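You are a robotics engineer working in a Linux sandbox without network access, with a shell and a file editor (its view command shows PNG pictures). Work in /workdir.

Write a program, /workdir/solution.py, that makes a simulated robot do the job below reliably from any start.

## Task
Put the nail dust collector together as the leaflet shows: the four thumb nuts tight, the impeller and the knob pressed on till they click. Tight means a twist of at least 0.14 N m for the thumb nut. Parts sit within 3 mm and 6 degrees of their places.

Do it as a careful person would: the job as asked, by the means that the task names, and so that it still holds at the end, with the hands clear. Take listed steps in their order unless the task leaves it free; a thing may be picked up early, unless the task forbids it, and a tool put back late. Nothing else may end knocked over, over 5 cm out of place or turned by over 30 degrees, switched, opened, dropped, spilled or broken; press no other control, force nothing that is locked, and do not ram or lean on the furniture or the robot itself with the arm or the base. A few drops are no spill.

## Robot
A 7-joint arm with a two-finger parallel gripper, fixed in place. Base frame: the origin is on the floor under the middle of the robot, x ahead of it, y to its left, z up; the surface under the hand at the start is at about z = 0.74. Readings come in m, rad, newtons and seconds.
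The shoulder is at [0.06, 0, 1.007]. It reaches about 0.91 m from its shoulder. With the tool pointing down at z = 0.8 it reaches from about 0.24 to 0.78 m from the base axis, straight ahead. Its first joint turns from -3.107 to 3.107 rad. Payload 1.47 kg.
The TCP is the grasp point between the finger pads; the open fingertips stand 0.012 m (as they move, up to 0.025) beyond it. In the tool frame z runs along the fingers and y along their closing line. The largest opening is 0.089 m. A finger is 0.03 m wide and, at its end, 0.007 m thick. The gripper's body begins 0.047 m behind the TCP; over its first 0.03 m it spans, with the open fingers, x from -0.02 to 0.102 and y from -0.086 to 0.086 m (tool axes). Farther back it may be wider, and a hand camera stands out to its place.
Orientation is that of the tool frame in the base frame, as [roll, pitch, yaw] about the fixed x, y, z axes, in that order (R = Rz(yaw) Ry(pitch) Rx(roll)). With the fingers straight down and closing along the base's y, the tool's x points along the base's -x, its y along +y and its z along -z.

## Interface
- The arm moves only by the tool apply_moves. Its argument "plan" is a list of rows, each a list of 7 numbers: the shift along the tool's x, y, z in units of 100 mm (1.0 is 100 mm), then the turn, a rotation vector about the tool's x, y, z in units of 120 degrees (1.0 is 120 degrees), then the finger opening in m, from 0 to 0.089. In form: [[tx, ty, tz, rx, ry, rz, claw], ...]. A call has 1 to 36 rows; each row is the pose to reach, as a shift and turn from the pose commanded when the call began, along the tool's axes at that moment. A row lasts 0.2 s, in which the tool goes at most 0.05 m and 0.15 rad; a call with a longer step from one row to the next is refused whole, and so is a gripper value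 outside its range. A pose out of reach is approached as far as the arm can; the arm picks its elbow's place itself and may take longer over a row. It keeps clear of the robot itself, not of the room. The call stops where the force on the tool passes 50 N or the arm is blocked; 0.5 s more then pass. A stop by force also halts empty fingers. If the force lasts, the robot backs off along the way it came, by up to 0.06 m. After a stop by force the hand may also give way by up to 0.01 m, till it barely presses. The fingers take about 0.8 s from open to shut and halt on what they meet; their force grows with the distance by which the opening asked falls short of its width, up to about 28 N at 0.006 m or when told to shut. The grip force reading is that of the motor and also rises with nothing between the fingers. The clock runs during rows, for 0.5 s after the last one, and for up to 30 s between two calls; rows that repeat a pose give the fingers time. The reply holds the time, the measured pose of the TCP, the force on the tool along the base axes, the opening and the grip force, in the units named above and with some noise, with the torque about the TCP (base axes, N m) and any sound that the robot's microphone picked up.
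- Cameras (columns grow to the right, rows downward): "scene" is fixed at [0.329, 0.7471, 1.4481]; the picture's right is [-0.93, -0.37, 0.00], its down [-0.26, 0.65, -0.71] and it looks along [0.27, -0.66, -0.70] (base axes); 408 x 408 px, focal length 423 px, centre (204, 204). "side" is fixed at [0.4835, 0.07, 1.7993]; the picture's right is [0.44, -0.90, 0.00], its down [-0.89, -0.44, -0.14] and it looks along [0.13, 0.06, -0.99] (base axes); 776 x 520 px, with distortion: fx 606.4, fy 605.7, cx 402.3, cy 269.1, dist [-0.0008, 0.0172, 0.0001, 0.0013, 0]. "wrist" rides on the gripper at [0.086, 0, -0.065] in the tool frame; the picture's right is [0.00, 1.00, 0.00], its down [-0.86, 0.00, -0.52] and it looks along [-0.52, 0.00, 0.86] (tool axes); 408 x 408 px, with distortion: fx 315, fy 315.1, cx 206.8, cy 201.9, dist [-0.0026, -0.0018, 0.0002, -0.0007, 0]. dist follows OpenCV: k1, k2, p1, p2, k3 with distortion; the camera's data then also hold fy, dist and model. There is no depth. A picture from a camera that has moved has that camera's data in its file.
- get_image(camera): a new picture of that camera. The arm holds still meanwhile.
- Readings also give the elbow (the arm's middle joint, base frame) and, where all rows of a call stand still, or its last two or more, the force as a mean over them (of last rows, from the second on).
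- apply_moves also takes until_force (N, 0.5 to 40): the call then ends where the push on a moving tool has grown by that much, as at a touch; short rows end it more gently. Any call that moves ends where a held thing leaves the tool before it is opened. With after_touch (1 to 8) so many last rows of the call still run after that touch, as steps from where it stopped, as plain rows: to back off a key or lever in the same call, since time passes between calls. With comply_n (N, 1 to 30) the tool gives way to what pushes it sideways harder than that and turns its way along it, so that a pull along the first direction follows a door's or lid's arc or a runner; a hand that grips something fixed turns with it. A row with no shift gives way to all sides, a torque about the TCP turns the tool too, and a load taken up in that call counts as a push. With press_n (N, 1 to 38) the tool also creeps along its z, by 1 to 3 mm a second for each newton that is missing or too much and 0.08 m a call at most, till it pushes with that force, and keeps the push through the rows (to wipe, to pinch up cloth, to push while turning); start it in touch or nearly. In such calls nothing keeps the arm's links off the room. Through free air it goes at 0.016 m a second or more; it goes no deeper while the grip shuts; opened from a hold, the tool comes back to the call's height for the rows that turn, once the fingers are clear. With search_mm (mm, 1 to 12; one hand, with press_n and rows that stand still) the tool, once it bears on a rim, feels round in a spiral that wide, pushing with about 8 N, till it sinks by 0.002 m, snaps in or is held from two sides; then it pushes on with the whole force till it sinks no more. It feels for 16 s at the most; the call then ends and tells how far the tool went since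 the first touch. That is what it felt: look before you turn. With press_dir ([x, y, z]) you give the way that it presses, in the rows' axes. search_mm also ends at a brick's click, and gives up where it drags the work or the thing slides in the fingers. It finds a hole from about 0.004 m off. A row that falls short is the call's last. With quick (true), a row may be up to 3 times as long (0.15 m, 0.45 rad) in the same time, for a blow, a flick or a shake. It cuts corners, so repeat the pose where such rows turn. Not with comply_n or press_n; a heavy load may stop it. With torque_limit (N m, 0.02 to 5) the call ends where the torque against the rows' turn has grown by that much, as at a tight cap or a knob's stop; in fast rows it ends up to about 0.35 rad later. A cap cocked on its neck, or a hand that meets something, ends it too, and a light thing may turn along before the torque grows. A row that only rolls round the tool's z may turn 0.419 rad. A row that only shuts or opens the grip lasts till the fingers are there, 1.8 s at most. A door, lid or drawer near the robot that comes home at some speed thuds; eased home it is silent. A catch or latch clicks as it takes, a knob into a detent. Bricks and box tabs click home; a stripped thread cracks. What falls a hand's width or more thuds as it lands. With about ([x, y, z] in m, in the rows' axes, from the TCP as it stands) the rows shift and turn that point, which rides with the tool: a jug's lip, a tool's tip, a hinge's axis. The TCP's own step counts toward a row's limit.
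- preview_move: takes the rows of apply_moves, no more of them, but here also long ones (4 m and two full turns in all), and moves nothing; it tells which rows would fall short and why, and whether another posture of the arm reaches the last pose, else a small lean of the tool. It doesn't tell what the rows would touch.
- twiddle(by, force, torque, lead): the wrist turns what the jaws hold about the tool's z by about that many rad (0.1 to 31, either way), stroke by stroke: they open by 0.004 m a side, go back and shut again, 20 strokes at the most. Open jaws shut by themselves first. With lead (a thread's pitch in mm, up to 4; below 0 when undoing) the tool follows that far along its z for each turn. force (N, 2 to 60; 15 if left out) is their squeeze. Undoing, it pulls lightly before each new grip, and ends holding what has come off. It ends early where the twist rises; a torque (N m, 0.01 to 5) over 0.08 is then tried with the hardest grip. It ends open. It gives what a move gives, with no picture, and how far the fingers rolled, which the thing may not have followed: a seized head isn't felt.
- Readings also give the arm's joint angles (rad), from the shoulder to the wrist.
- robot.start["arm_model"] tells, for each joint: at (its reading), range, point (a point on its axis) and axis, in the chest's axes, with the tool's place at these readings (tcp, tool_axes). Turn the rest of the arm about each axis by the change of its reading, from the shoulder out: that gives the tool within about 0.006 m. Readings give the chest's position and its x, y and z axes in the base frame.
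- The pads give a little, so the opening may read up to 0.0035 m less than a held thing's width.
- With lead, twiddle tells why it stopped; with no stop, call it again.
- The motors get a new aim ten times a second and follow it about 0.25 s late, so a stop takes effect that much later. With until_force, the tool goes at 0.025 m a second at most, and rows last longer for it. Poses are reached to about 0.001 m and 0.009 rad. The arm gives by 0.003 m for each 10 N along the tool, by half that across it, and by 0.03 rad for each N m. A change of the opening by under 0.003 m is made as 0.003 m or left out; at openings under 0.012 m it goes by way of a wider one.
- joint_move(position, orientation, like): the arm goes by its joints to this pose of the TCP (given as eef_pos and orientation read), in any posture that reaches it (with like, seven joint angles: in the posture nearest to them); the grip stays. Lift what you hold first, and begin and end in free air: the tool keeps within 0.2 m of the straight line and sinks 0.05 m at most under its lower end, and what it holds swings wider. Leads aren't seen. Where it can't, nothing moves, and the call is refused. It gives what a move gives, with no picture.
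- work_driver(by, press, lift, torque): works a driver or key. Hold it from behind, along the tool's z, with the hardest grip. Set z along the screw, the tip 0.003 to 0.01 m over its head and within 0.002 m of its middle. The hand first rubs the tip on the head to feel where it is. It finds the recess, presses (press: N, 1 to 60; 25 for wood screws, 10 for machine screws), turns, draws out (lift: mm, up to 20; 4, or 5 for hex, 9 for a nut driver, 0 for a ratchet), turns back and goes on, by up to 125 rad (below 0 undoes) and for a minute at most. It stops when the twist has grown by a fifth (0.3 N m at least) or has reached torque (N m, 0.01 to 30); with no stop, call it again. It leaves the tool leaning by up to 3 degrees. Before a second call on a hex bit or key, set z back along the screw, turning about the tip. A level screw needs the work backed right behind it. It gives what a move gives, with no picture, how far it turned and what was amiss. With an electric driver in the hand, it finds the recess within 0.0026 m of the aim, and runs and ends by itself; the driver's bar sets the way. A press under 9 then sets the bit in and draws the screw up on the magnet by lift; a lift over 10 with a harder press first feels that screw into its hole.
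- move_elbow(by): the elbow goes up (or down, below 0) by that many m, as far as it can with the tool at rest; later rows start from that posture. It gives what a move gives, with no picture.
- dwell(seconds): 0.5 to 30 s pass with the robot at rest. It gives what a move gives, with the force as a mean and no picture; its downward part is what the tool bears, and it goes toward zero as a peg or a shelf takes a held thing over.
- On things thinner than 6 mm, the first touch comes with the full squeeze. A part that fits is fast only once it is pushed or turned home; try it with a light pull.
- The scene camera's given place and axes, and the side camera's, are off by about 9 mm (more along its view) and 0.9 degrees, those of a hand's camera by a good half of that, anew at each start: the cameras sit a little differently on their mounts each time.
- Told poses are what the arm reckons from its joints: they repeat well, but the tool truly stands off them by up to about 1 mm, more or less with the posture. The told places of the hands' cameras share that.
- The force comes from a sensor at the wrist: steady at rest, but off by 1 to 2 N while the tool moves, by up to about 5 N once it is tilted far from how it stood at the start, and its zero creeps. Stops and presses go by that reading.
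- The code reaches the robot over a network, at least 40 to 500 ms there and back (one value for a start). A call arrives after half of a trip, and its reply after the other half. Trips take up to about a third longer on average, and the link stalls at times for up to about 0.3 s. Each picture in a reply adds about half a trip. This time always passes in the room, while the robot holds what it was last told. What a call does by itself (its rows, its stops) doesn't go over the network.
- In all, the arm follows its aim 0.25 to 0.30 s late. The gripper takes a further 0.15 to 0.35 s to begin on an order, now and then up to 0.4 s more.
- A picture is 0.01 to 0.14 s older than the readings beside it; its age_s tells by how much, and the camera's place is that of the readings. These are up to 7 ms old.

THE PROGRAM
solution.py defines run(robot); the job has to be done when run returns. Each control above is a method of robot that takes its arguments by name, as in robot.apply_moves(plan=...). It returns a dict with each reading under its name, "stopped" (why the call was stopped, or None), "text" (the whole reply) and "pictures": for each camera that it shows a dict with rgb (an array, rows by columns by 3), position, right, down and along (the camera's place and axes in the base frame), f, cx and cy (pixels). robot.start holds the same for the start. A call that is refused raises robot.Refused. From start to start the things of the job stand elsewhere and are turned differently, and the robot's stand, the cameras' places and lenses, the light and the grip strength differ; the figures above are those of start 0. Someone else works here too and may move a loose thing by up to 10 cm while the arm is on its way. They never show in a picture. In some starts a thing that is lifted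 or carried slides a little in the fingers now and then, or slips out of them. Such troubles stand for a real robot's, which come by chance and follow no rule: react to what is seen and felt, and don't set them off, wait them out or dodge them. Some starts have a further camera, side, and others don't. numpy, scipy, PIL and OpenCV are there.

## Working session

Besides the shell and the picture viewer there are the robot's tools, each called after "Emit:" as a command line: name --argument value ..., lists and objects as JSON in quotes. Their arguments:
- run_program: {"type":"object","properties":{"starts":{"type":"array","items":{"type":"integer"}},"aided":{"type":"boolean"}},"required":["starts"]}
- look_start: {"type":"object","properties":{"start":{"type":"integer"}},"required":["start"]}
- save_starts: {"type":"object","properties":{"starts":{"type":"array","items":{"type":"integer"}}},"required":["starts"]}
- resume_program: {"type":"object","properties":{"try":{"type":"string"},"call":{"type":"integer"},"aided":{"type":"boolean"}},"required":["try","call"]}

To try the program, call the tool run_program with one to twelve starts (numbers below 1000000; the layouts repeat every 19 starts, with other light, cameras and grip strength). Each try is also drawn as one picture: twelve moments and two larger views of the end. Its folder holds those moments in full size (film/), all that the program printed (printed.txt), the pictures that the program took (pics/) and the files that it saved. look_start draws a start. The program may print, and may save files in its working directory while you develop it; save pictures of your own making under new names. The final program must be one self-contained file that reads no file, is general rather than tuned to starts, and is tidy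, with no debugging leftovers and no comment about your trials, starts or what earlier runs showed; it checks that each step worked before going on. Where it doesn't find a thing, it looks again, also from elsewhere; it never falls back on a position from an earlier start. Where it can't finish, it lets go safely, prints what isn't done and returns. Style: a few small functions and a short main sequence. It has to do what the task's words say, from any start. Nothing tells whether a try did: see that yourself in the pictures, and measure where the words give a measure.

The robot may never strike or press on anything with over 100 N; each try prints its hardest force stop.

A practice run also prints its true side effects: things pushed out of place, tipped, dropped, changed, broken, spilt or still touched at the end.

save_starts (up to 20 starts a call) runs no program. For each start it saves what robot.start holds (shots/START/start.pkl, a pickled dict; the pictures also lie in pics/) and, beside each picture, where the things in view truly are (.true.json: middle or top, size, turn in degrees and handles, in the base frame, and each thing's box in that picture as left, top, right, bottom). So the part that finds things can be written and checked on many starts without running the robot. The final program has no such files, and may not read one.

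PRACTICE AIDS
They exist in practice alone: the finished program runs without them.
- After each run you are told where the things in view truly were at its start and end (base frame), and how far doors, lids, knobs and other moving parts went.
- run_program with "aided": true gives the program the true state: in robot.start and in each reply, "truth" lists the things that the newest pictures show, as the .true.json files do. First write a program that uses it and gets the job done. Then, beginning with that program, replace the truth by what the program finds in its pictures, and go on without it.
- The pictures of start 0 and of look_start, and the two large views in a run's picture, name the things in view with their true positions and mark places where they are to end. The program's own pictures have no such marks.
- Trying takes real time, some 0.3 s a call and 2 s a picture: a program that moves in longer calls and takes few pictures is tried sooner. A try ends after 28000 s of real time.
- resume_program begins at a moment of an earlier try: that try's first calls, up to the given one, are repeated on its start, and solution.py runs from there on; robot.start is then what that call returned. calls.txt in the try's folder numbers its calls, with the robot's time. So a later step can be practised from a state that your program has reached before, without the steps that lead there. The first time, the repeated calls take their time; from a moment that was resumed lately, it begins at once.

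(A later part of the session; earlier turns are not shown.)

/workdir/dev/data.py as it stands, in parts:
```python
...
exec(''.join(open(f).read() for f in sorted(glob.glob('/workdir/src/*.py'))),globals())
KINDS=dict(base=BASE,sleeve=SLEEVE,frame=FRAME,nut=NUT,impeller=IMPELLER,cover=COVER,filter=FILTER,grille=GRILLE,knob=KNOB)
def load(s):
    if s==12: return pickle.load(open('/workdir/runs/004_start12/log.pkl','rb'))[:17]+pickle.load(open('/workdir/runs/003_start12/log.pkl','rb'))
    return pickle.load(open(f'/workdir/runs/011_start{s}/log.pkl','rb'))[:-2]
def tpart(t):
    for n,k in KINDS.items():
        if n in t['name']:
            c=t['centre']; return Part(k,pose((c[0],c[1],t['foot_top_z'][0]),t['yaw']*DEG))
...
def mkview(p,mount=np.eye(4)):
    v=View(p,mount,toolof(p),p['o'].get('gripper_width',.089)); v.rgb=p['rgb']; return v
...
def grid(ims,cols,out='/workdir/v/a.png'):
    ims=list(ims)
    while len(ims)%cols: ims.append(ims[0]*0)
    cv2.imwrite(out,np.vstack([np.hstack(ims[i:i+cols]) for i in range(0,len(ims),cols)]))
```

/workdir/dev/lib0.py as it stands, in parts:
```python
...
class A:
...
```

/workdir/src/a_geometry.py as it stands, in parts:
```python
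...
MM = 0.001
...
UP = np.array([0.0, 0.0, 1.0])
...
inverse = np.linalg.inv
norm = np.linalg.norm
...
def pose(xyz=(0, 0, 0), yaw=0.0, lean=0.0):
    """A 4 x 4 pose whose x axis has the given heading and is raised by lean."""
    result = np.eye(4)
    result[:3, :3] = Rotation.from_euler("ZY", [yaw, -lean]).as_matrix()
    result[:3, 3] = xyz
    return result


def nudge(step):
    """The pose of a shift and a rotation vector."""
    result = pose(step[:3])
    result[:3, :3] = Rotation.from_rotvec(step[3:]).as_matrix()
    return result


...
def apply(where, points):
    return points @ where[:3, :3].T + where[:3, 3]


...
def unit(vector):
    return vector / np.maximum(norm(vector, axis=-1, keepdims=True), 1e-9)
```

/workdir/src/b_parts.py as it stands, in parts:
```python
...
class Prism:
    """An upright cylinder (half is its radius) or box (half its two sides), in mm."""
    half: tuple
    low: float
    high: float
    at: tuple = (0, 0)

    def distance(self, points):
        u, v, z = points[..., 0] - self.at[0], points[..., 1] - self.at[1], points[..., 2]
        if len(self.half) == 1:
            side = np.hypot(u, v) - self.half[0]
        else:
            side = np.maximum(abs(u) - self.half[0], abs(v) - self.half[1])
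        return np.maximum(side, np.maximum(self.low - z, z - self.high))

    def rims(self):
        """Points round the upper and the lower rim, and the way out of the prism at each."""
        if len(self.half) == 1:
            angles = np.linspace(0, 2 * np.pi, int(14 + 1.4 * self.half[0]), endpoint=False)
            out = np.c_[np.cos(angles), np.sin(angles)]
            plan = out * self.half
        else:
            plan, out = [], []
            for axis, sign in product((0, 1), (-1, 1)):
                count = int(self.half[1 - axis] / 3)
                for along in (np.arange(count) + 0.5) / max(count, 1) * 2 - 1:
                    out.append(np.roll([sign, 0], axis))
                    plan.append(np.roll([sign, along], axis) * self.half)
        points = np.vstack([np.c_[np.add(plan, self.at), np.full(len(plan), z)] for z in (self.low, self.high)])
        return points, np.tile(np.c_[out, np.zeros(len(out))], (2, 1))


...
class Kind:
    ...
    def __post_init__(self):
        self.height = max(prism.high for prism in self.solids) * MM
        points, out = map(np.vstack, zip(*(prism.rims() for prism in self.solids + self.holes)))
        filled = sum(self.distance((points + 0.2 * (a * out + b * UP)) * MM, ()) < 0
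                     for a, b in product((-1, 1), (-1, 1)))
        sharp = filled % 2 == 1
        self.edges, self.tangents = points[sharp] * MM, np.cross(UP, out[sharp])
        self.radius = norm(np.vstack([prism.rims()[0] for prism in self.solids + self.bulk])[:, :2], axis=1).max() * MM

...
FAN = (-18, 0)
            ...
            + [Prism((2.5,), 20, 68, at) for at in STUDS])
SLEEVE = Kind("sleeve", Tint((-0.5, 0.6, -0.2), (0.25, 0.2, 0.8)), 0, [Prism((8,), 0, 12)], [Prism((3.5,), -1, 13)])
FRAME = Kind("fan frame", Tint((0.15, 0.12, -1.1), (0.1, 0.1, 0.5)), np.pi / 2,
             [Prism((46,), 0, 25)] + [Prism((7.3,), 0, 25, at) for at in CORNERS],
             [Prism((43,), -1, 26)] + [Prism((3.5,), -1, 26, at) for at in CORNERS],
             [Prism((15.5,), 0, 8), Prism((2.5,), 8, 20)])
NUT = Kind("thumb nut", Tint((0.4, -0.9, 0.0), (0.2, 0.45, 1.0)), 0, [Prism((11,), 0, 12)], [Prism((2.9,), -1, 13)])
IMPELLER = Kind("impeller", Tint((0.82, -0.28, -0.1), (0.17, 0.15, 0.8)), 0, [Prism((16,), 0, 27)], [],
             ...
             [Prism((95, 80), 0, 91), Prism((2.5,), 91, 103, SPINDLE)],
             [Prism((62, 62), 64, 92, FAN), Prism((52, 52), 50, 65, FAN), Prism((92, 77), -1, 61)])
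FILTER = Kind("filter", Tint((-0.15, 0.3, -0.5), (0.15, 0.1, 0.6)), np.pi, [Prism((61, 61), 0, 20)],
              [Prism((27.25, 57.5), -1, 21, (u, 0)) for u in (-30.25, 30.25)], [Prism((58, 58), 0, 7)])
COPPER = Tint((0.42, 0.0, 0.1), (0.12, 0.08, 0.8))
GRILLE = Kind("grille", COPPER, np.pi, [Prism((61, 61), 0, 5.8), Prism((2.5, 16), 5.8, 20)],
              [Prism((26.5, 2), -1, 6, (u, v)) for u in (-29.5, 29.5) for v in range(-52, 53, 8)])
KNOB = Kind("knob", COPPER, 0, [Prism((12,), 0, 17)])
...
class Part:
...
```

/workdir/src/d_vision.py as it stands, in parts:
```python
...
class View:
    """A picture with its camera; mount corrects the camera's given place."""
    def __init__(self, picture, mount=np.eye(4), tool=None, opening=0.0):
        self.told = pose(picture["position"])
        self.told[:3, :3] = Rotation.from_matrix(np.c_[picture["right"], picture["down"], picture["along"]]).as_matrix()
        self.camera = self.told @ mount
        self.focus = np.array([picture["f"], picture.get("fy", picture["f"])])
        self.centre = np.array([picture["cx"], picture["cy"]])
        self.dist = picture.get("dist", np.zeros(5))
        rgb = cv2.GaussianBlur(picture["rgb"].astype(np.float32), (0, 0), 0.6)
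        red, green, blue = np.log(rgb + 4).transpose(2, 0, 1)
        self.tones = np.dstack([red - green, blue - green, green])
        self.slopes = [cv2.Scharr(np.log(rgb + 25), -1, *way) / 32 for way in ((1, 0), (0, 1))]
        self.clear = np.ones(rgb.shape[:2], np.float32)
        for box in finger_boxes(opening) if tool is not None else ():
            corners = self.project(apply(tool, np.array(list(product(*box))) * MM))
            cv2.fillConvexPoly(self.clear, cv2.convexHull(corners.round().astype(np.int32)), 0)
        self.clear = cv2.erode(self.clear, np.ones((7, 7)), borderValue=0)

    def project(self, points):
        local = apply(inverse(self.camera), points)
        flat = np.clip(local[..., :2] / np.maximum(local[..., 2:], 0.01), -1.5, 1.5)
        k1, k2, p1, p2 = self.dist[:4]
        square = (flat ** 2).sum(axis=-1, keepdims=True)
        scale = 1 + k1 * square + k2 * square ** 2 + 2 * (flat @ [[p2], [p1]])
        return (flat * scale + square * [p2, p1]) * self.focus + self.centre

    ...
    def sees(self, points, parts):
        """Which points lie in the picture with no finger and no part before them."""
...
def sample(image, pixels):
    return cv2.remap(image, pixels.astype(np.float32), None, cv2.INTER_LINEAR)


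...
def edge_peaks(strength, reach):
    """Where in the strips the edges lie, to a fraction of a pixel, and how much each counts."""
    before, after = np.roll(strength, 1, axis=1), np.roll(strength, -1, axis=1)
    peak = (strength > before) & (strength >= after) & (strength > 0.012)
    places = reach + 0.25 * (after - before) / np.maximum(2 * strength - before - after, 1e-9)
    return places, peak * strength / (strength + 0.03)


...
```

View /workdir/v/a.png

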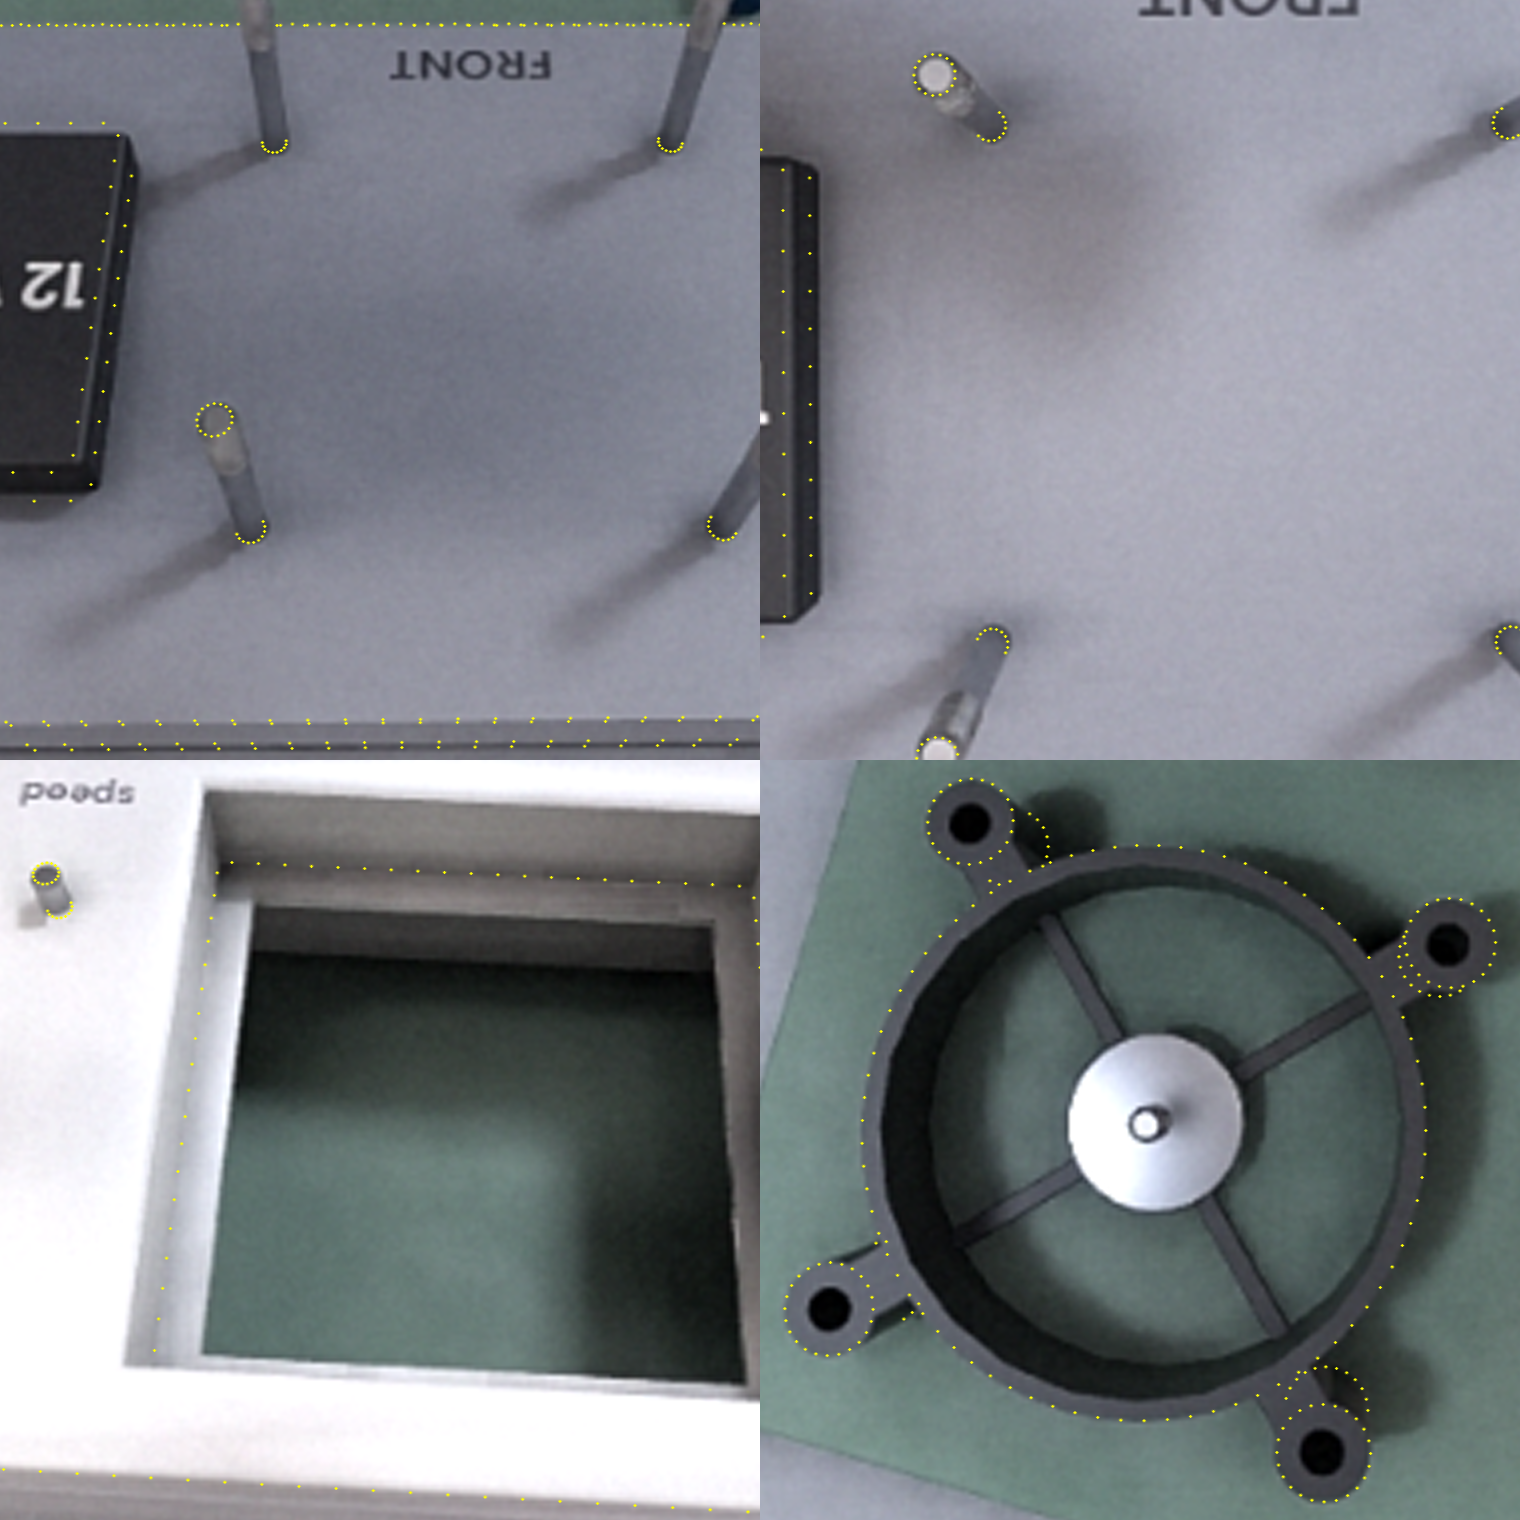

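```bash
cd /workdir && python - <<'E'
s=open('src/b_parts.py').read()
s=s.replace('''    def rims(self):
        """Points round the upper and the lower rim, and the way out of the prism at each."""''','''    def rims(self, face):
        """Points round both rims, and the way out at each; an open end has its rim at 0 or at face."""''')
s=s.replace('''        points = np.vstack([np.c_[np.add(plan, self.at), np.full(len(plan), z)] for z in (self.low, self.high)])
''','''        levels = np.nan_to_num([self.low, self.high], neginf=0, posinf=face)
        points = np.vstack([np.c_[np.add(plan, self.at), np.full(len(plan), z)] for z in levels])
''')
s=s.replace("    low: float\n    high: float\n","    low: float = -np.inf\n    high: float = np.inf\n")
s=s.replace("prism.rims() for prism in self.solids + self.holes","prism.rims(self.solids[0].high) for prism in self.solids + self.holes")
s=s.replace("prism.rims()[0]","prism.rims(0)[0]")
s=s.replace("Prism((3.5,), -1, 13)","Prism((3.5,))").replace("Prism((2.9,), -1, 13)","Prism((2.9,))").replace("Prism((43,), -1, 26)","Prism((43,))").replace("Prism((3.5,), -1, 26, at)","Prism((3.5,), at=at)")
s=s.replace("Prism((62, 62), 64, 92, FAN), Prism((52, 52), 50, 65, FAN), Prism((92, 77), -1, 61)","Prism((62, 62), low=64, at=FAN), Prism((52, 52), high=64, at=FAN), Prism((92, 77), high=61)")
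s=s.replace("Prism((27.25, 57.5), -1, 21, (u, 0))","Prism((27.25, 57.5), at=(u, 0))").replace("Prism((26.5, 2), -1, 6, (u, v))","Prism((26.5, 2), at=(u, v))")
open('src/b_parts.py','w').write(s)
E
cat > dev/rims.py <<'E'
import sys,time; sys.path.insert(0,'/workdir/dev')
from data import *
def scan(q,V,P,prisms,span=3,zspan=4):
    """energy over (out, up) offsets for each rim side"""
    res=[]
    for name,pr in prisms:
        pts,out=pr.rims(q.kind.solids[0].high); n=len(pts)//2
        for lev in (0,1):
            sl=slice(lev*n,lev*n+n); p0,o0=pts[sl],out[sl]
            groups=[('r',np.ones(n,bool))] if len(pr.half)==1 else [(f'{"+-"[s<0]}{"uv"[a]}',o0[:,a]*s>.5) for a in (0,1) for s in (1,-1)]
            for gn,m in groups:
                if not m.any(): continue
                p,o=p0[m],o0[m]; A=np.arange(-span,span+.01,.2); B=np.arange(-zspan,zspan+.01,.25); E=np.zeros((len(A),len(B))); cnt=0
                for v in V:
                    W=apply(q.pose,p*MM); s=v.sees(W,P)
                    if not s.any(): continue
                    t=np.cross(UP,o[s])@q.pose[:3,:3].T; px=v.project(W[s]); al=unit(v.project(W[s]+t*MM)-px); ac=al[:,::-1]*(1,-1)
                    G=W[s][:,None,None]+(o[s]@q.pose[:3,:3].T)[:,None,None]*A[:,None,None]*MM+UP*B[:,None]*MM
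                    uv=v.project(G).reshape(s.sum(),-1,2)
                    sp=np.stack([sample(x,uv) for x in v.slopes],-1)
                    e=np.maximum(norm(np.einsum('nsck,nk->nsc',sp,ac),axis=2)-norm(np.einsum('nsck,nk->nsc',sp,al),axis=2),0)
                    e=e/(e.max(1,keepdims=True)+.03)
                    E+=(e**2).sum(0).reshape(E.shape); cnt+=s.sum()
                if cnt<15: continue
                i,j=np.unravel_index(E.argmax(),E.shape); j0=len(B)//2
                print(f"{q.kind.name} {name} {pr.half} z={p0[0,2]:.1f} {gn}: out {A[i]:+.1f} up {B[j]:+.2f} e={E.max()/cnt:.2f} | at z: out {A[E[:,j0].argmax()]:+.1f} e={E[:,j0].max()/cnt:.2f} n={cnt}")
def setup(s=12):
    L=load(12); M=nudge(np.load('/workdir/dev/c12.npy'))
    V=[mkview(p,M) for p in L]
    N={k.name:k for k in KINDS.values()}
    P=[Part(N[n],T) for n,T in pickle.load(open('/tmp/p12.pkl','rb'))]
    for q in P: q.pose[2,3]=.7481
    return V,P
if __name__=='__main__':
    V,P=setup()
    for n in sys.argv[1:]:
        q=[q for q in P if q.kind is KINDS[n]][0]; k=q.kind
        pr=[('S',p) for p in k.solids[:5]]+[('H',p) for p in k.holes[:2]]+[('B',p) for p in k.bulk if n=='frame']
        if n=='frame': pr=[pr[0],pr[1]]+pr[5:]
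        scan(q,V,P,pr,span=1.6 if n in('grille','base') else 2.4)
E
python dev/rims.py sleeve nut knob impeller frame cover filter
```

```text
sleeve S (8,) z=0.0 r: out -0.2 up -0.25 e=0.57 | at z: out -0.2 e=0.57 n=220
sleeve S (8,) z=12.0 r: out +0.0 up -0.25 e=0.51 | at z: out +0.0 e=0.51 n=412
sleeve H (3.5,) z=0.0 r: out +2.2 up +4.00 e=0.31 | at z: out +0.0 e=0.19 n=70
sleeve H (3.5,) z=12.0 r: out -0.4 up +0.00 e=0.73 | at z: out -0.4 e=0.73 n=296
thumb nut S (11,) z=0.0 r: out -0.4 up +2.00 e=0.48 | at z: out -1.2 e=0.41 n=144
thumb nut S (11,) z=12.0 r: out +0.2 up -0.25 e=0.56 | at z: out +0.2 e=0.55 n=238
thumb nut H (2.9,) z=12.0 r: out +0.0 up +0.00 e=0.67 | at z: out +0.0 e=0.67 n=151
knob S (12,) z=0.0 r: out -0.4 up -1.00 e=0.48 | at z: out +0.0 e=0.46 n=265
knob S (12,) z=17.0 r: out -0.8 up -1.25 e=0.53 | at z: out -0.8 e=0.39 n=474
impeller S (16,) z=27.0 r: out +0.2 up -0.75 e=0.55 | at z: out +0.2 e=0.49 n=299
fan frame S (46,) z=0.0 r: out -0.2 up +0.25 e=0.42 | at z: out -0.2 e=0.42 n=253
fan frame S (46,) z=25.0 r: out +0.0 up +0.00 e=0.40 | at z: out +0.0 e=0.40 n=612
fan frame S (7.3,) z=0.0 r: out -0.8 up -0.50 e=0.43 | at z: out -0.6 e=0.43 n=80
fan frame S (7.3,) z=25.0 r: out -2.4 up -2.25 e=0.30 | at z: out +0.0 e=0.28 n=216
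fan frame H (43,) z=0.0 r: out -0.4 up +0.75 e=0.56 | at z: out -0.2 e=0.54 n=313
fan frame H (43,) z=25.0 r: out -0.4 up +0.00 e=0.39 | at z: out -0.4 e=0.39 n=587
fan frame H (3.5,) z=25.0 r: out -0.6 up +0.25 e=0.68 | at z: out -0.6 e=0.68 n=162
fan frame B (15.5,) z=0.0 r: out -1.6 up +4.00 e=0.53 | at z: out -2.4 e=0.16 n=178
fan frame B (15.5,) z=8.0 r: out -0.2 up -0.75 e=0.55 | at z: out +0.0 e=0.51 n=318
fan frame B (2.5,) z=8.0 r: out +0.6 up +0.75 e=0.50 | at z: out +0.4 e=0.45 n=79
fan frame B (2.5,) z=20.0 r: out -0.8 up -1.00 e=0.35 | at z: out -0.8 e=0.24 n=128
cover S (95, 80) z=0.0 +u: out +0.2 up +1.00 e=0.54 | at z: out -0.2 e=0.51 n=404
cover S (95, 80) z=0.0 +v: out +0.2 up +3.00 e=0.61 | at z: out +0.0 e=0.60 n=62
cover S (95, 80) z=0.0 -v: out +0.2 up +1.50 e=0.58 | at z: out -0.4 e=0.36 n=124
cover S (95, 80) z=91.0 +u: out -0.4 up +1.25 e=0.70 | at z: out +0.0 e=0.52 n=280
cover S (95, 80) z=91.0 -u: out -0.6 up +1.75 e=0.64 | at z: out +0.0 e=0.56 n=208
cover S (95, 80) z=91.0 +v: out -0.2 up +1.00 e=0.64 | at z: out +0.0 e=0.57 n=262
cover S (95, 80) z=91.0 -v: out -0.2 up +1.00 e=0.66 | at z: out +0.2 e=0.60 n=267
cover S (2.5,) z=91.0 r: out +0.6 up +2.25 e=0.55 | at z: out +0.0 e=0.33 n=100
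cover S (2.5,) z=103.0 r: out +0.6 up -1.75 e=0.34 | at z: out -0.6 e=0.25 n=136
cover H (62, 62) z=64.0 +u: out +2.4 up +4.00 e=0.22 | at z: out -0.6 e=0.18 n=117
cover H (62, 62) z=64.0 -u: out +0.0 up -0.50 e=0.30 | at z: out -0.2 e=0.29 n=157
cover H (62, 62) z=64.0 +v: out +0.6 up -1.50 e=0.33 | at z: out -0.4 e=0.30 n=99
cover H (62, 62) z=64.0 -v: out +2.4 up +2.25 e=0.36 | at z: out +2.4 e=0.31 n=137
cover H (62, 62) z=91.0 +u: out -0.2 up +0.00 e=0.64 | at z: out -0.2 e=0.64 n=161
cover H (62, 62) z=91.0 -u: out -0.4 up +0.25 e=0.73 | at z: out -0.2 e=0.72 n=160
cover H (62, 62) z=91.0 +v: out +0.0 up -0.50 e=0.57 | at z: out -0.2 e=0.55 n=161
cover H (62, 62) z=91.0 -v: out -0.2 up -0.25 e=0.69 | at z: out -0.4 e=0.69 n=169
cover H (52, 52) z=0.0 +u: out -2.4 up -4.00 e=0.04 | at z: out +2.4 e=0.04 n=110
cover H (52, 52) z=0.0 -u: out +2.4 up +4.00 e=0.12 | at z: out -0.4 e=0.09 n=131
cover H (52, 52) z=0.0 +v: out +1.2 up -3.50 e=0.31 | at z: out +1.0 e=0.28 n=98
cover H (52, 52) z=0.0 -v: out +2.4 up +4.00 e=0.15 | at z: out +2.4 e=0.09 n=116
cover H (52, 52) z=64.0 +u: out +0.6 up -1.00 e=0.69 | at z: out +0.4 e=0.65 n=127
cover H (52, 52) z=64.0 -u: out +0.8 up -2.75 e=0.74 | at z: out +0.2 e=0.58 n=136
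cover H (52, 52) z=64.0 +v: out +0.8 up -2.25 e=0.71 | at z: out +0.8 e=0.60 n=136
cover H (52, 52) z=64.0 -v: out +0.4 up -2.75 e=0.72 | at z: out +0.2 e=0.40 n=136
filter S (61, 61) z=0.0 -u: out +0.0 up +0.50 e=0.68 | at z: out -0.2 e=0.67 n=154
filter S (61, 61) z=0.0 -v: out +0.0 up +0.25 e=0.62 | at z: out -0.2 e=0.61 n=90
filter S (61, 61) z=20.0 +u: out -2.4 up -4.00 e=0.38 | at z: out -0.4 e=0.30 n=81
filter S (61, 61) z=20.0 -u: out -2.4 up -3.00 e=0.48 | at z: out +0.6 e=0.38 n=163
filter S (61, 61) z=20.0 +v: out -2.4 up -1.50 e=0.38 | at z: out -0.6 e=0.29 n=93
filter S (61, 61) z=20.0 -v: out +0.0 up -0.50 e=0.50 | at z: out +0.2 e=0.49 n=120
filter H (27.25, 57.5) z=20.0 +u: out -0.2 up -0.50 e=0.46 | at z: out -0.2 e=0.42 n=87
filter H (27.25, 57.5) z=20.0 -u: out +1.0 up -3.00 e=0.46 | at z: out +0.0 e=0.35 n=147
filter H (27.25, 57.5) z=20.0 +v: out -0.6 up -0.25 e=0.71 | at z: out -0.8 e=0.69 n=47
filter H (27.25, 57.5) z=20.0 -v: out +0.2 up -3.00 e=0.38 | at z: out -0.2 e=0.34 n=64
filter H (27.25, 57.5) z=20.0 +u: out -0.4 up -0.50 e=0.50 | at z: out -0.6 e=0.49 n=79
filter H (27.25, 57.5) z=20.0 -u: out +0.2 up -4.00 e=0.47 | at z: out +0.4 e=0.39 n=89
filter H (27.25, 57.5) z=20.0 +v: out -0.2 up -0.50 e=0.66 | at z: out -0.4 e=0.60 n=36
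filter H (27.25, 57.5) z=20.0 -v: out +2.4 up -1.75 e=0.35 | at z: out -0.4 e=0.33 n=47
```

```bash
cd /workdir && rm -f v/a.png; sed -i 's|cv2.Scharr(np.log(rgb + 25), -1, \*way) / 32|cv2.Scharr(rgb, -1, *way) / 32|; s|(strength > 0.012)|(strength > 1.2)|; s|strength / (strength + 0.03)|strength / (strength + 3)|' src/d_vision.py && sed -i 's/keepdims=True)+.03/keepdims=True)+3/' dev/rims.py && python dev/rims.py sleeve nut frame | cut -c1-75; cat > /tmp/t3.py <<'E'
import sys; sys.path.insert(0,'dev')
from rims import *
V,P=setup(); q=[q for q in P if q.kind is BASE][0]
# cross-section energy maps of the base's four sides, and the block
def section(q,pts,o,A,B):
    E=np.zeros((len(B),len(A))); n=0
    for v in V:
        W=apply(q.pose,pts*MM); ow=o@q.pose[:3,:3].T
        s=v.sees(W+ow*.004+UP*.004,P)
        if not s.any(): continue
        t=np.cross(UP,ow); px=v.project(W[s]); al=unit(v.project(W[s]+t*MM)-px); ac=al[:,::-1]*(1,-1)
        G=W[s][:,None,None]+ow*A[None,:,None]*MM+UP*B[:,None,None]*MM
        uv=v.project(G).reshape(s.sum(),-1,2); sp=np.stack([sample(x,uv) for x in v.slopes],-1)
        e=norm(np.einsum('nsck,nk->nsc',sp,ac),axis=2).mean(0).reshape(E.shape)
        scale=np.median(norm(v.project(W[s]+t*MM)-px,axis=1))
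        e=np.maximum(0,-cv2.Laplacian(e,-1,ksize=5))**.5; E+=e/(e.max()+1e-6)*scale; n+=1
    im=cv2.applyColorMap((E/E.max()*255).astype(np.uint8),cv2.COLORMAP_INFERNO)[::-1]
    im=cv2.resize(im,None,fx=3,fy=3)
    for a in range(int(A[0]),int(A[-1])+1):
        if a%2==0: x=int((a-A[0])*15+1); im[::5,x]=200; cv2.putText(im,str(a),(x,10),0,.3,(255,255,255))
    for b in range(int(B[0]),int(B[-1])+1):
        if b%2==0: y=int((B[-1]-b)*15+1); im[min(y,im.shape[0]-1),::5]=200; cv2.putText(im,str(int(b+pts[0,2])),(0,y),0,.3,(255,255,255))
    return im
A=np.arange(-12,4.01,.2); B=np.arange(-22,4.01,.2); t=np.linspace(-30,30,15); z=t*0
ims=[section(q,np.c_[z+95*s,t*2,z+20],np.array([s,0,0.]),A,B) for s in (1,-1)]+[section(q,np.c_[t*2,z+80*s,z+20],np.array([0,s,0.]),A,B) for s in (1,-1)]
A=np.arange(-8,8.01,.2)
ims+=[section(q,np.c_[z+68+16*s,t,z+36],np.array([s,0,0.]),A,B) for s in (1,-1)]+[section(q,np.c_[68+t/3,z+36*s,z+36],np.array([0,s,0.]),A,B) for s in (1,-1)]
grid(ims,4)
E
python /tmp/t3.py
```

```text
sleeve S (8,) z=0.0 r: out -0.2 up -0.25 e=0.48 | at z: out +0.0 e=0.48 n=2
sleeve S (8,) z=12.0 r: out +0.0 up +0.00 e=0.57 | at z: out +0.0 e=0.57 n=
sleeve H (3.5,) z=0.0 r: out +2.4 up +4.00 e=0.30 | at z: out +0.0 e=0.15 n
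sleeve H (3.5,) z=12.0 r: out -0.2 up +0.00 e=0.73 | at z: out -0.2 e=0.73 
thumb nut S (11,) z=0.0 r: out -0.2 up +1.50 e=0.35 | at z: out -0.4 e=0.33
thumb nut S (11,) z=12.0 r: out +0.2 up +0.00 e=0.57 | at z: out +0.2 e=0.5
thumb nut H (2.9,) z=12.0 r: out +0.2 up +0.00 e=0.67 | at z: out +0.2 e=0.
fan frame S (46,) z=0.0 r: out -0.2 up +0.00 e=0.37 | at z: out -0.2 e=0.37
fan frame S (46,) z=25.0 r: out +0.0 up +0.00 e=0.42 | at z: out +0.0 e=0.4
fan frame S (7.3,) z=0.0 r: out -0.4 up +0.00 e=0.40 | at z: out -0.4 e=0.4
fan frame S (7.3,) z=25.0 r: out +0.0 up +0.00 e=0.33 | at z: out +0.0 e=0.
fan frame H (43,) z=0.0 r: out -0.4 up +0.50 e=0.49 | at z: out -0.2 e=0.49
fan frame H (43,) z=25.0 r: out -0.2 up +0.00 e=0.34 | at z: out -0.2 e=0.3
fan frame H (3.5,) z=25.0 r: out -0.2 up +0.25 e=0.64 | at z: out -0.2 e=0.
fan frame B (15.5,) z=0.0 r: out -1.8 up +4.00 e=0.53 | at z: out -2.4 e=0.
fan frame B (15.5,) z=8.0 r: out -0.2 up -0.50 e=0.55 | at z: out -0.2 e=0.
fan frame B (2.5,) z=8.0 r: out +0.6 up +0.75 e=0.51 | at z: out +0.4 e=0.4
fan frame B (2.5,) z=20.0 r: out -0.8 up -1.00 e=0.38 | at z: out -0.8 e=0.
```

View /workdir/v/a.png

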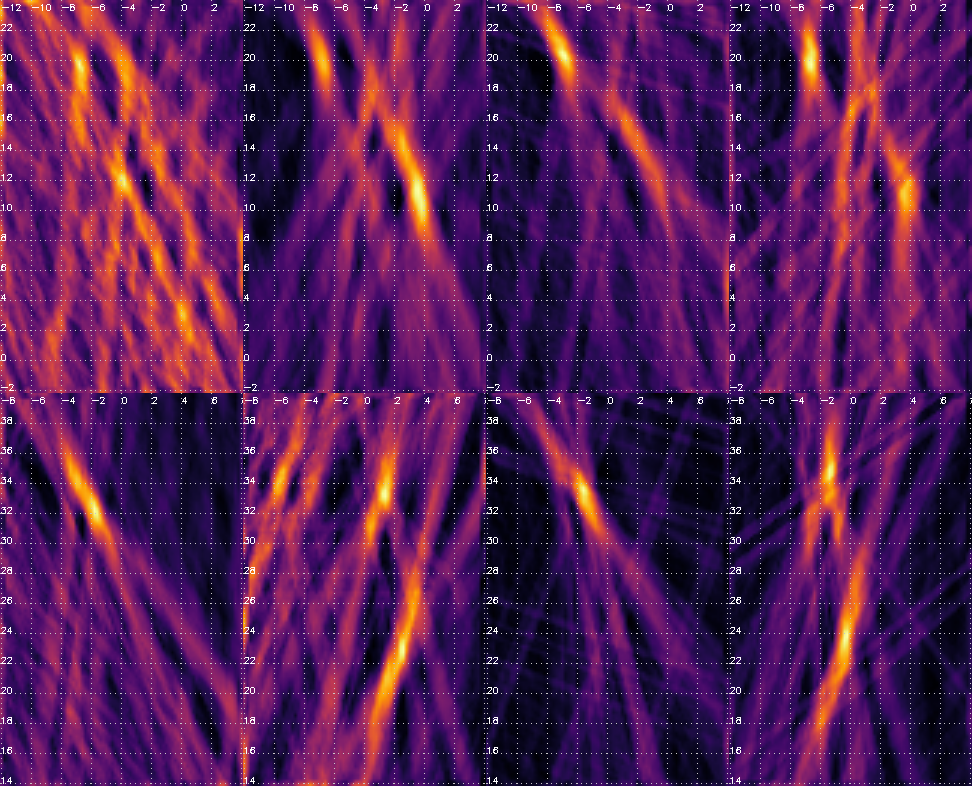

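```bash
cd /workdir && rm -f v/a.png; cat > src/b_parts.py <<'E'


# ---------------------------------------------------------------- shapes

@dataclass
class Prism:
    """An upright cylinder (half is its radius) or box (half its two sides), in mm."""
    half: tuple
    low: float = -np.inf
    high: float = np.inf
    at: tuple = (0, 0)

    def distance(self, points):
        u, v, z = points[..., 0] - self.at[0], points[..., 1] - self.at[1], points[..., 2]
        if len(self.half) == 1:
            side = np.hypot(u, v) - self.half[0]
        else:
            side = np.maximum(abs(u) - self.half[0], abs(v) - self.half[1])
        return np.maximum(side, np.maximum(self.low - z, z - self.high))

    def rims(self, face):
        """Points round both rims, and the way out at each; an open end has its rim at 0 or at face."""
        if len(self.half) == 1:
            angles = np.linspace(0, 2 * np.pi, int(14 + 1.4 * self.half[0]), endpoint=False)
            out = np.c_[np.cos(angles), np.sin(angles)]
            plan = out * self.half
        else:
            plan, out = [], []
            for axis, sign in product((0, 1), (-1, 1)):
                for along in np.linspace(-1, 1, int(self.half[1 - axis] / 3) + 2)[1:-1]:
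                    out.append(np.roll([sign, 0], axis))
                    plan.append(np.roll([sign, along], axis) * self.half)
        levels = np.nan_to_num([self.low, self.high], neginf=0, posinf=face)
        points = np.vstack([np.c_[np.add(plan, self.at), np.full(len(plan), z)] for z in levels])
        return points, np.tile(np.c_[out, np.zeros(len(out))], (2, 1))


class Hole(Prism):
    """A prism that is cut out of those before it."""


class Bulk(Prism):
    """A prism that stands for something without plain edges."""


@dataclass
class Tint:
    """A colour and its spread: logarithms of red to green, of blue to green and of green, less the board's."""
    middle: tuple
    spread: tuple

    def likeness(self, tones):
        return np.exp(-0.5 * (((tones - np.float32(self.middle)) / np.float32(self.spread)) ** 2).sum(axis=-1))


@dataclass(eq=False)
class Kind:
    """One kind of part. Its frame lies in its foot; it looks the same after a turn by period (0: any)."""
    name: str
    count: int
    tint: Tint
    period: float
    prisms: list

    def __post_init__(self):
        self.face = self.prisms[0].high * MM
        self.height = max(prism.high for prism in self.prisms if type(prism) is not Hole) * MM
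        rims = [prism.rims(self.face / MM) for prism in self.prisms]
        self.hull = np.vstack([rim[0] for rim, prism in zip(rims, self.prisms) if type(prism) is not Hole]) * MM
        self.radius = norm(self.hull[:, :2], axis=1).max()
        points, out = map(np.vstack, zip(*(rim for rim, prism in zip(rims, self.prisms) if type(prism) is not Bulk)))
        filled = sum(self.distance((points + 0.2 * (a * out + b * UP)) * MM) < 0 for a, b in product((-1, 1), (-1, 1)))
        self.edges, self.tangents = points[filled % 2 == 1] * MM, np.cross(UP, out[filled % 2 == 1])

    def distance(self, points):
        """How far points lie outside the part."""
        points, result = points / MM, np.inf
        for prism in self.prisms:
            own = prism.distance(points)
            result = np.maximum(result, -own) if type(prism) is Hole else np.minimum(result, own)
        return result * MM


@dataclass(eq=False)
class Part:
    kind: Kind
    pose: np.ndarray

    @property
    def middle(self):
        return apply(self.pose, UP * self.kind.height / 2)

    def distance(self, points):
        return self.kind.distance(apply(inverse(self.pose), points))


# ---------------------------------------------------------------- the parts (x to the right, y to the back)

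CORNERS = [(u * 41.25, v * 41.25) for v in (1, -1) for u in (-1, 1)]
FAN, SPINDLE = (-18, 0), (70, -30)
STUDS = [(FAN[0] + u, v) for u, v in CORNERS]
COPPER = Tint((0.42, 0.0, 0.1), (0.12, 0.08, 0.8))

BASE = Kind("base", 1, Tint((0.16, 0.14, 0.15), (0.06, 0.06, 0.35)), 2 * np.pi, [
    Prism((88, 73), 17, 20), Bulk((89.5, 74.5), 17, 18.5), Prism((91, 76), 11, 17), Prism((94.6, 79.6), 0, 11.5),
    Prism((15.7, 34.7), 20, 33.6, (66, 0)), *(Prism((2.5,), 20, 68, at) for at in STUDS)])
SLEEVE = Kind("sleeve", 4, Tint((-0.5, 0.6, -0.2), (0.25, 0.2, 0.8)), 0, [Prism((8,), 0, 12), Hole((3.3,))])
FRAME = Kind("fan frame", 1, Tint((0.15, 0.12, -1.1), (0.1, 0.1, 0.5)), np.pi / 2, [
    Prism((46,), 0, 25), *(Prism((7.2,), 0, 25, at) for at in CORNERS),
    *(Bulk((5,), 0, 25, (0.84 * u, 0.84 * v)) for u, v in CORNERS), Hole((42.8,)),
    *(Hole((3.3,), at=at) for at in CORNERS), Bulk((16,), 0, 4), Prism((15.3,), 0, 7.5), Prism((2.5,), 7.5, 19)])
NUT = Kind("thumb nut", 4, Tint((0.4, -0.9, 0.0), (0.2, 0.45, 1.0)), 0, [Prism((11.1,), 0, 12), Hole((3.1,))])
IMPELLER = Kind("impeller", 1, Tint((0.82, -0.28, -0.1), (0.17, 0.15, 0.8)), 0, [
    Prism((16,), 0, 26.5), Bulk((40,), 0, 14)])
COVER = Kind("cover", 1, Tint((0.17, 0.08, 0.65), (0.06, 0.05, 0.3)), 2 * np.pi, [
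    Prism((94.8, 79.9), 0, 91.6), Hole((61.9, 61.9), low=63.6, at=FAN), Hole((52.5, 52.5), high=63.6, at=FAN),
    Hole((92, 77), high=61), Prism((2.5,), 91.6, 102.5, SPINDLE)])
FILTER = Kind("filter", 1, Tint((-0.15, 0.3, -0.5), (0.15, 0.1, 0.6)), np.pi, [
    Prism((61, 61), 0, 20), *(Hole((27.1, 57.1), at=(u, 0)) for u in (-30.1, 30.1)), Bulk((58, 58), 0, 7)])
GRILLE = Kind("grille", 1, COPPER, np.pi, [
    Prism((61, 61), 0, 5.8), *(Hole((26.5, 2), at=(u, v)) for u in (-29.5, 29.5) for v in range(-52, 53, 8)),
    Prism((2.5, 16), 5.8, 20)])
KNOB = Kind("knob", 1, COPPER, 0, [Prism((11.6,), 0, 16.2)])
KINDS = [BASE, COVER, FILTER, GRILLE, FRAME, IMPELLER, SLEEVE, NUT, KNOB]
E
sed -i 's/^KINDS=dict/KD=dict/; s/in KINDS.items()/in KD.items()/' dev/data.py; sed -i 's/KINDS.values()/KINDS/; s/KINDS\[n\]/KD[n]/; s/q.kind.solids\[0\].high/q.kind.face\/MM/' dev/rims.py
cat > /tmp/t4.py <<'E'
import sys; sys.path.insert(0,'dev')
from data import *
ims=[]
X,Y=np.meshgrid(np.arange(.25,1.05,.005),np.arange(-.5,.9,.005),indexing='ij')
G=np.dstack([X,Y,X*0+.748])
for s in range(19):
    st=pickle.load(open(f'shots/{s}/start.pkl','rb')); v=View(st['pictures']['scene'])
    t=sample(v.tones,v.project(G)); c=sample(v.clear,v.project(G))
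    g=-(t[...,0]+t[...,1])/2
    g=cv2.medianBlur(g,5)
    im=cv2.applyColorMap(np.clip((g+.1)*800*c,0,255).astype(np.uint8),cv2.COLORMAP_TURBO); ims.append(im)
    print(s,np.round(np.percentile(g[c>.9],[10,30,50,70,90,97]),2),end='; ')
grid(ims,5)
E
python /tmp/t4.py
```

```text
0 [-0.    0.    0.01  0.03  0.15  0.16]; 1 [-0.04 -0.03 -0.02 -0.01  0.11  0.12]; 2 [-0.01 -0.01 -0.    0.01  0.13  0.14]; 3 [0.01 0.02 0.02 0.04 0.16 0.16]; 4 [-0.02 -0.01 -0.    0.01  0.13  0.14]; 5 [-0.03 -0.02 -0.02 -0.    0.12  0.13]; 6 [-0.02 -0.01  0.    0.02  0.13  0.14]; 7 [-0.03 -0.02 -0.01  0.    0.12  0.13]; 8 [-0.01  0.    0.02  0.03  0.14  0.15]; 9 [0.01 0.01 0.02 0.04 0.15 0.16]; 10 [-0.02 -0.01  0.01  0.02  0.13  0.14]; 11 [-0.05 -0.04 -0.03 -0.02  0.1   0.11]; 12 [-0.03 -0.02 -0.01  0.    0.12  0.13]; 13 [-0.    0.01  0.01  0.03  0.14  0.16]; 14 [-0.02 -0.02 -0.01  0.01  0.12  0.13]; 15 [-0.04 -0.03 -0.03 -0.01  0.11  0.12]; 16 [-0.04 -0.03 -0.02 -0.    0.11  0.12]; 17 [-0.02 -0.01  0.    0.01  0.13  0.14]; 18 [-0.02 -0.01 -0.01  0.01  0.12  0.14]; 
```

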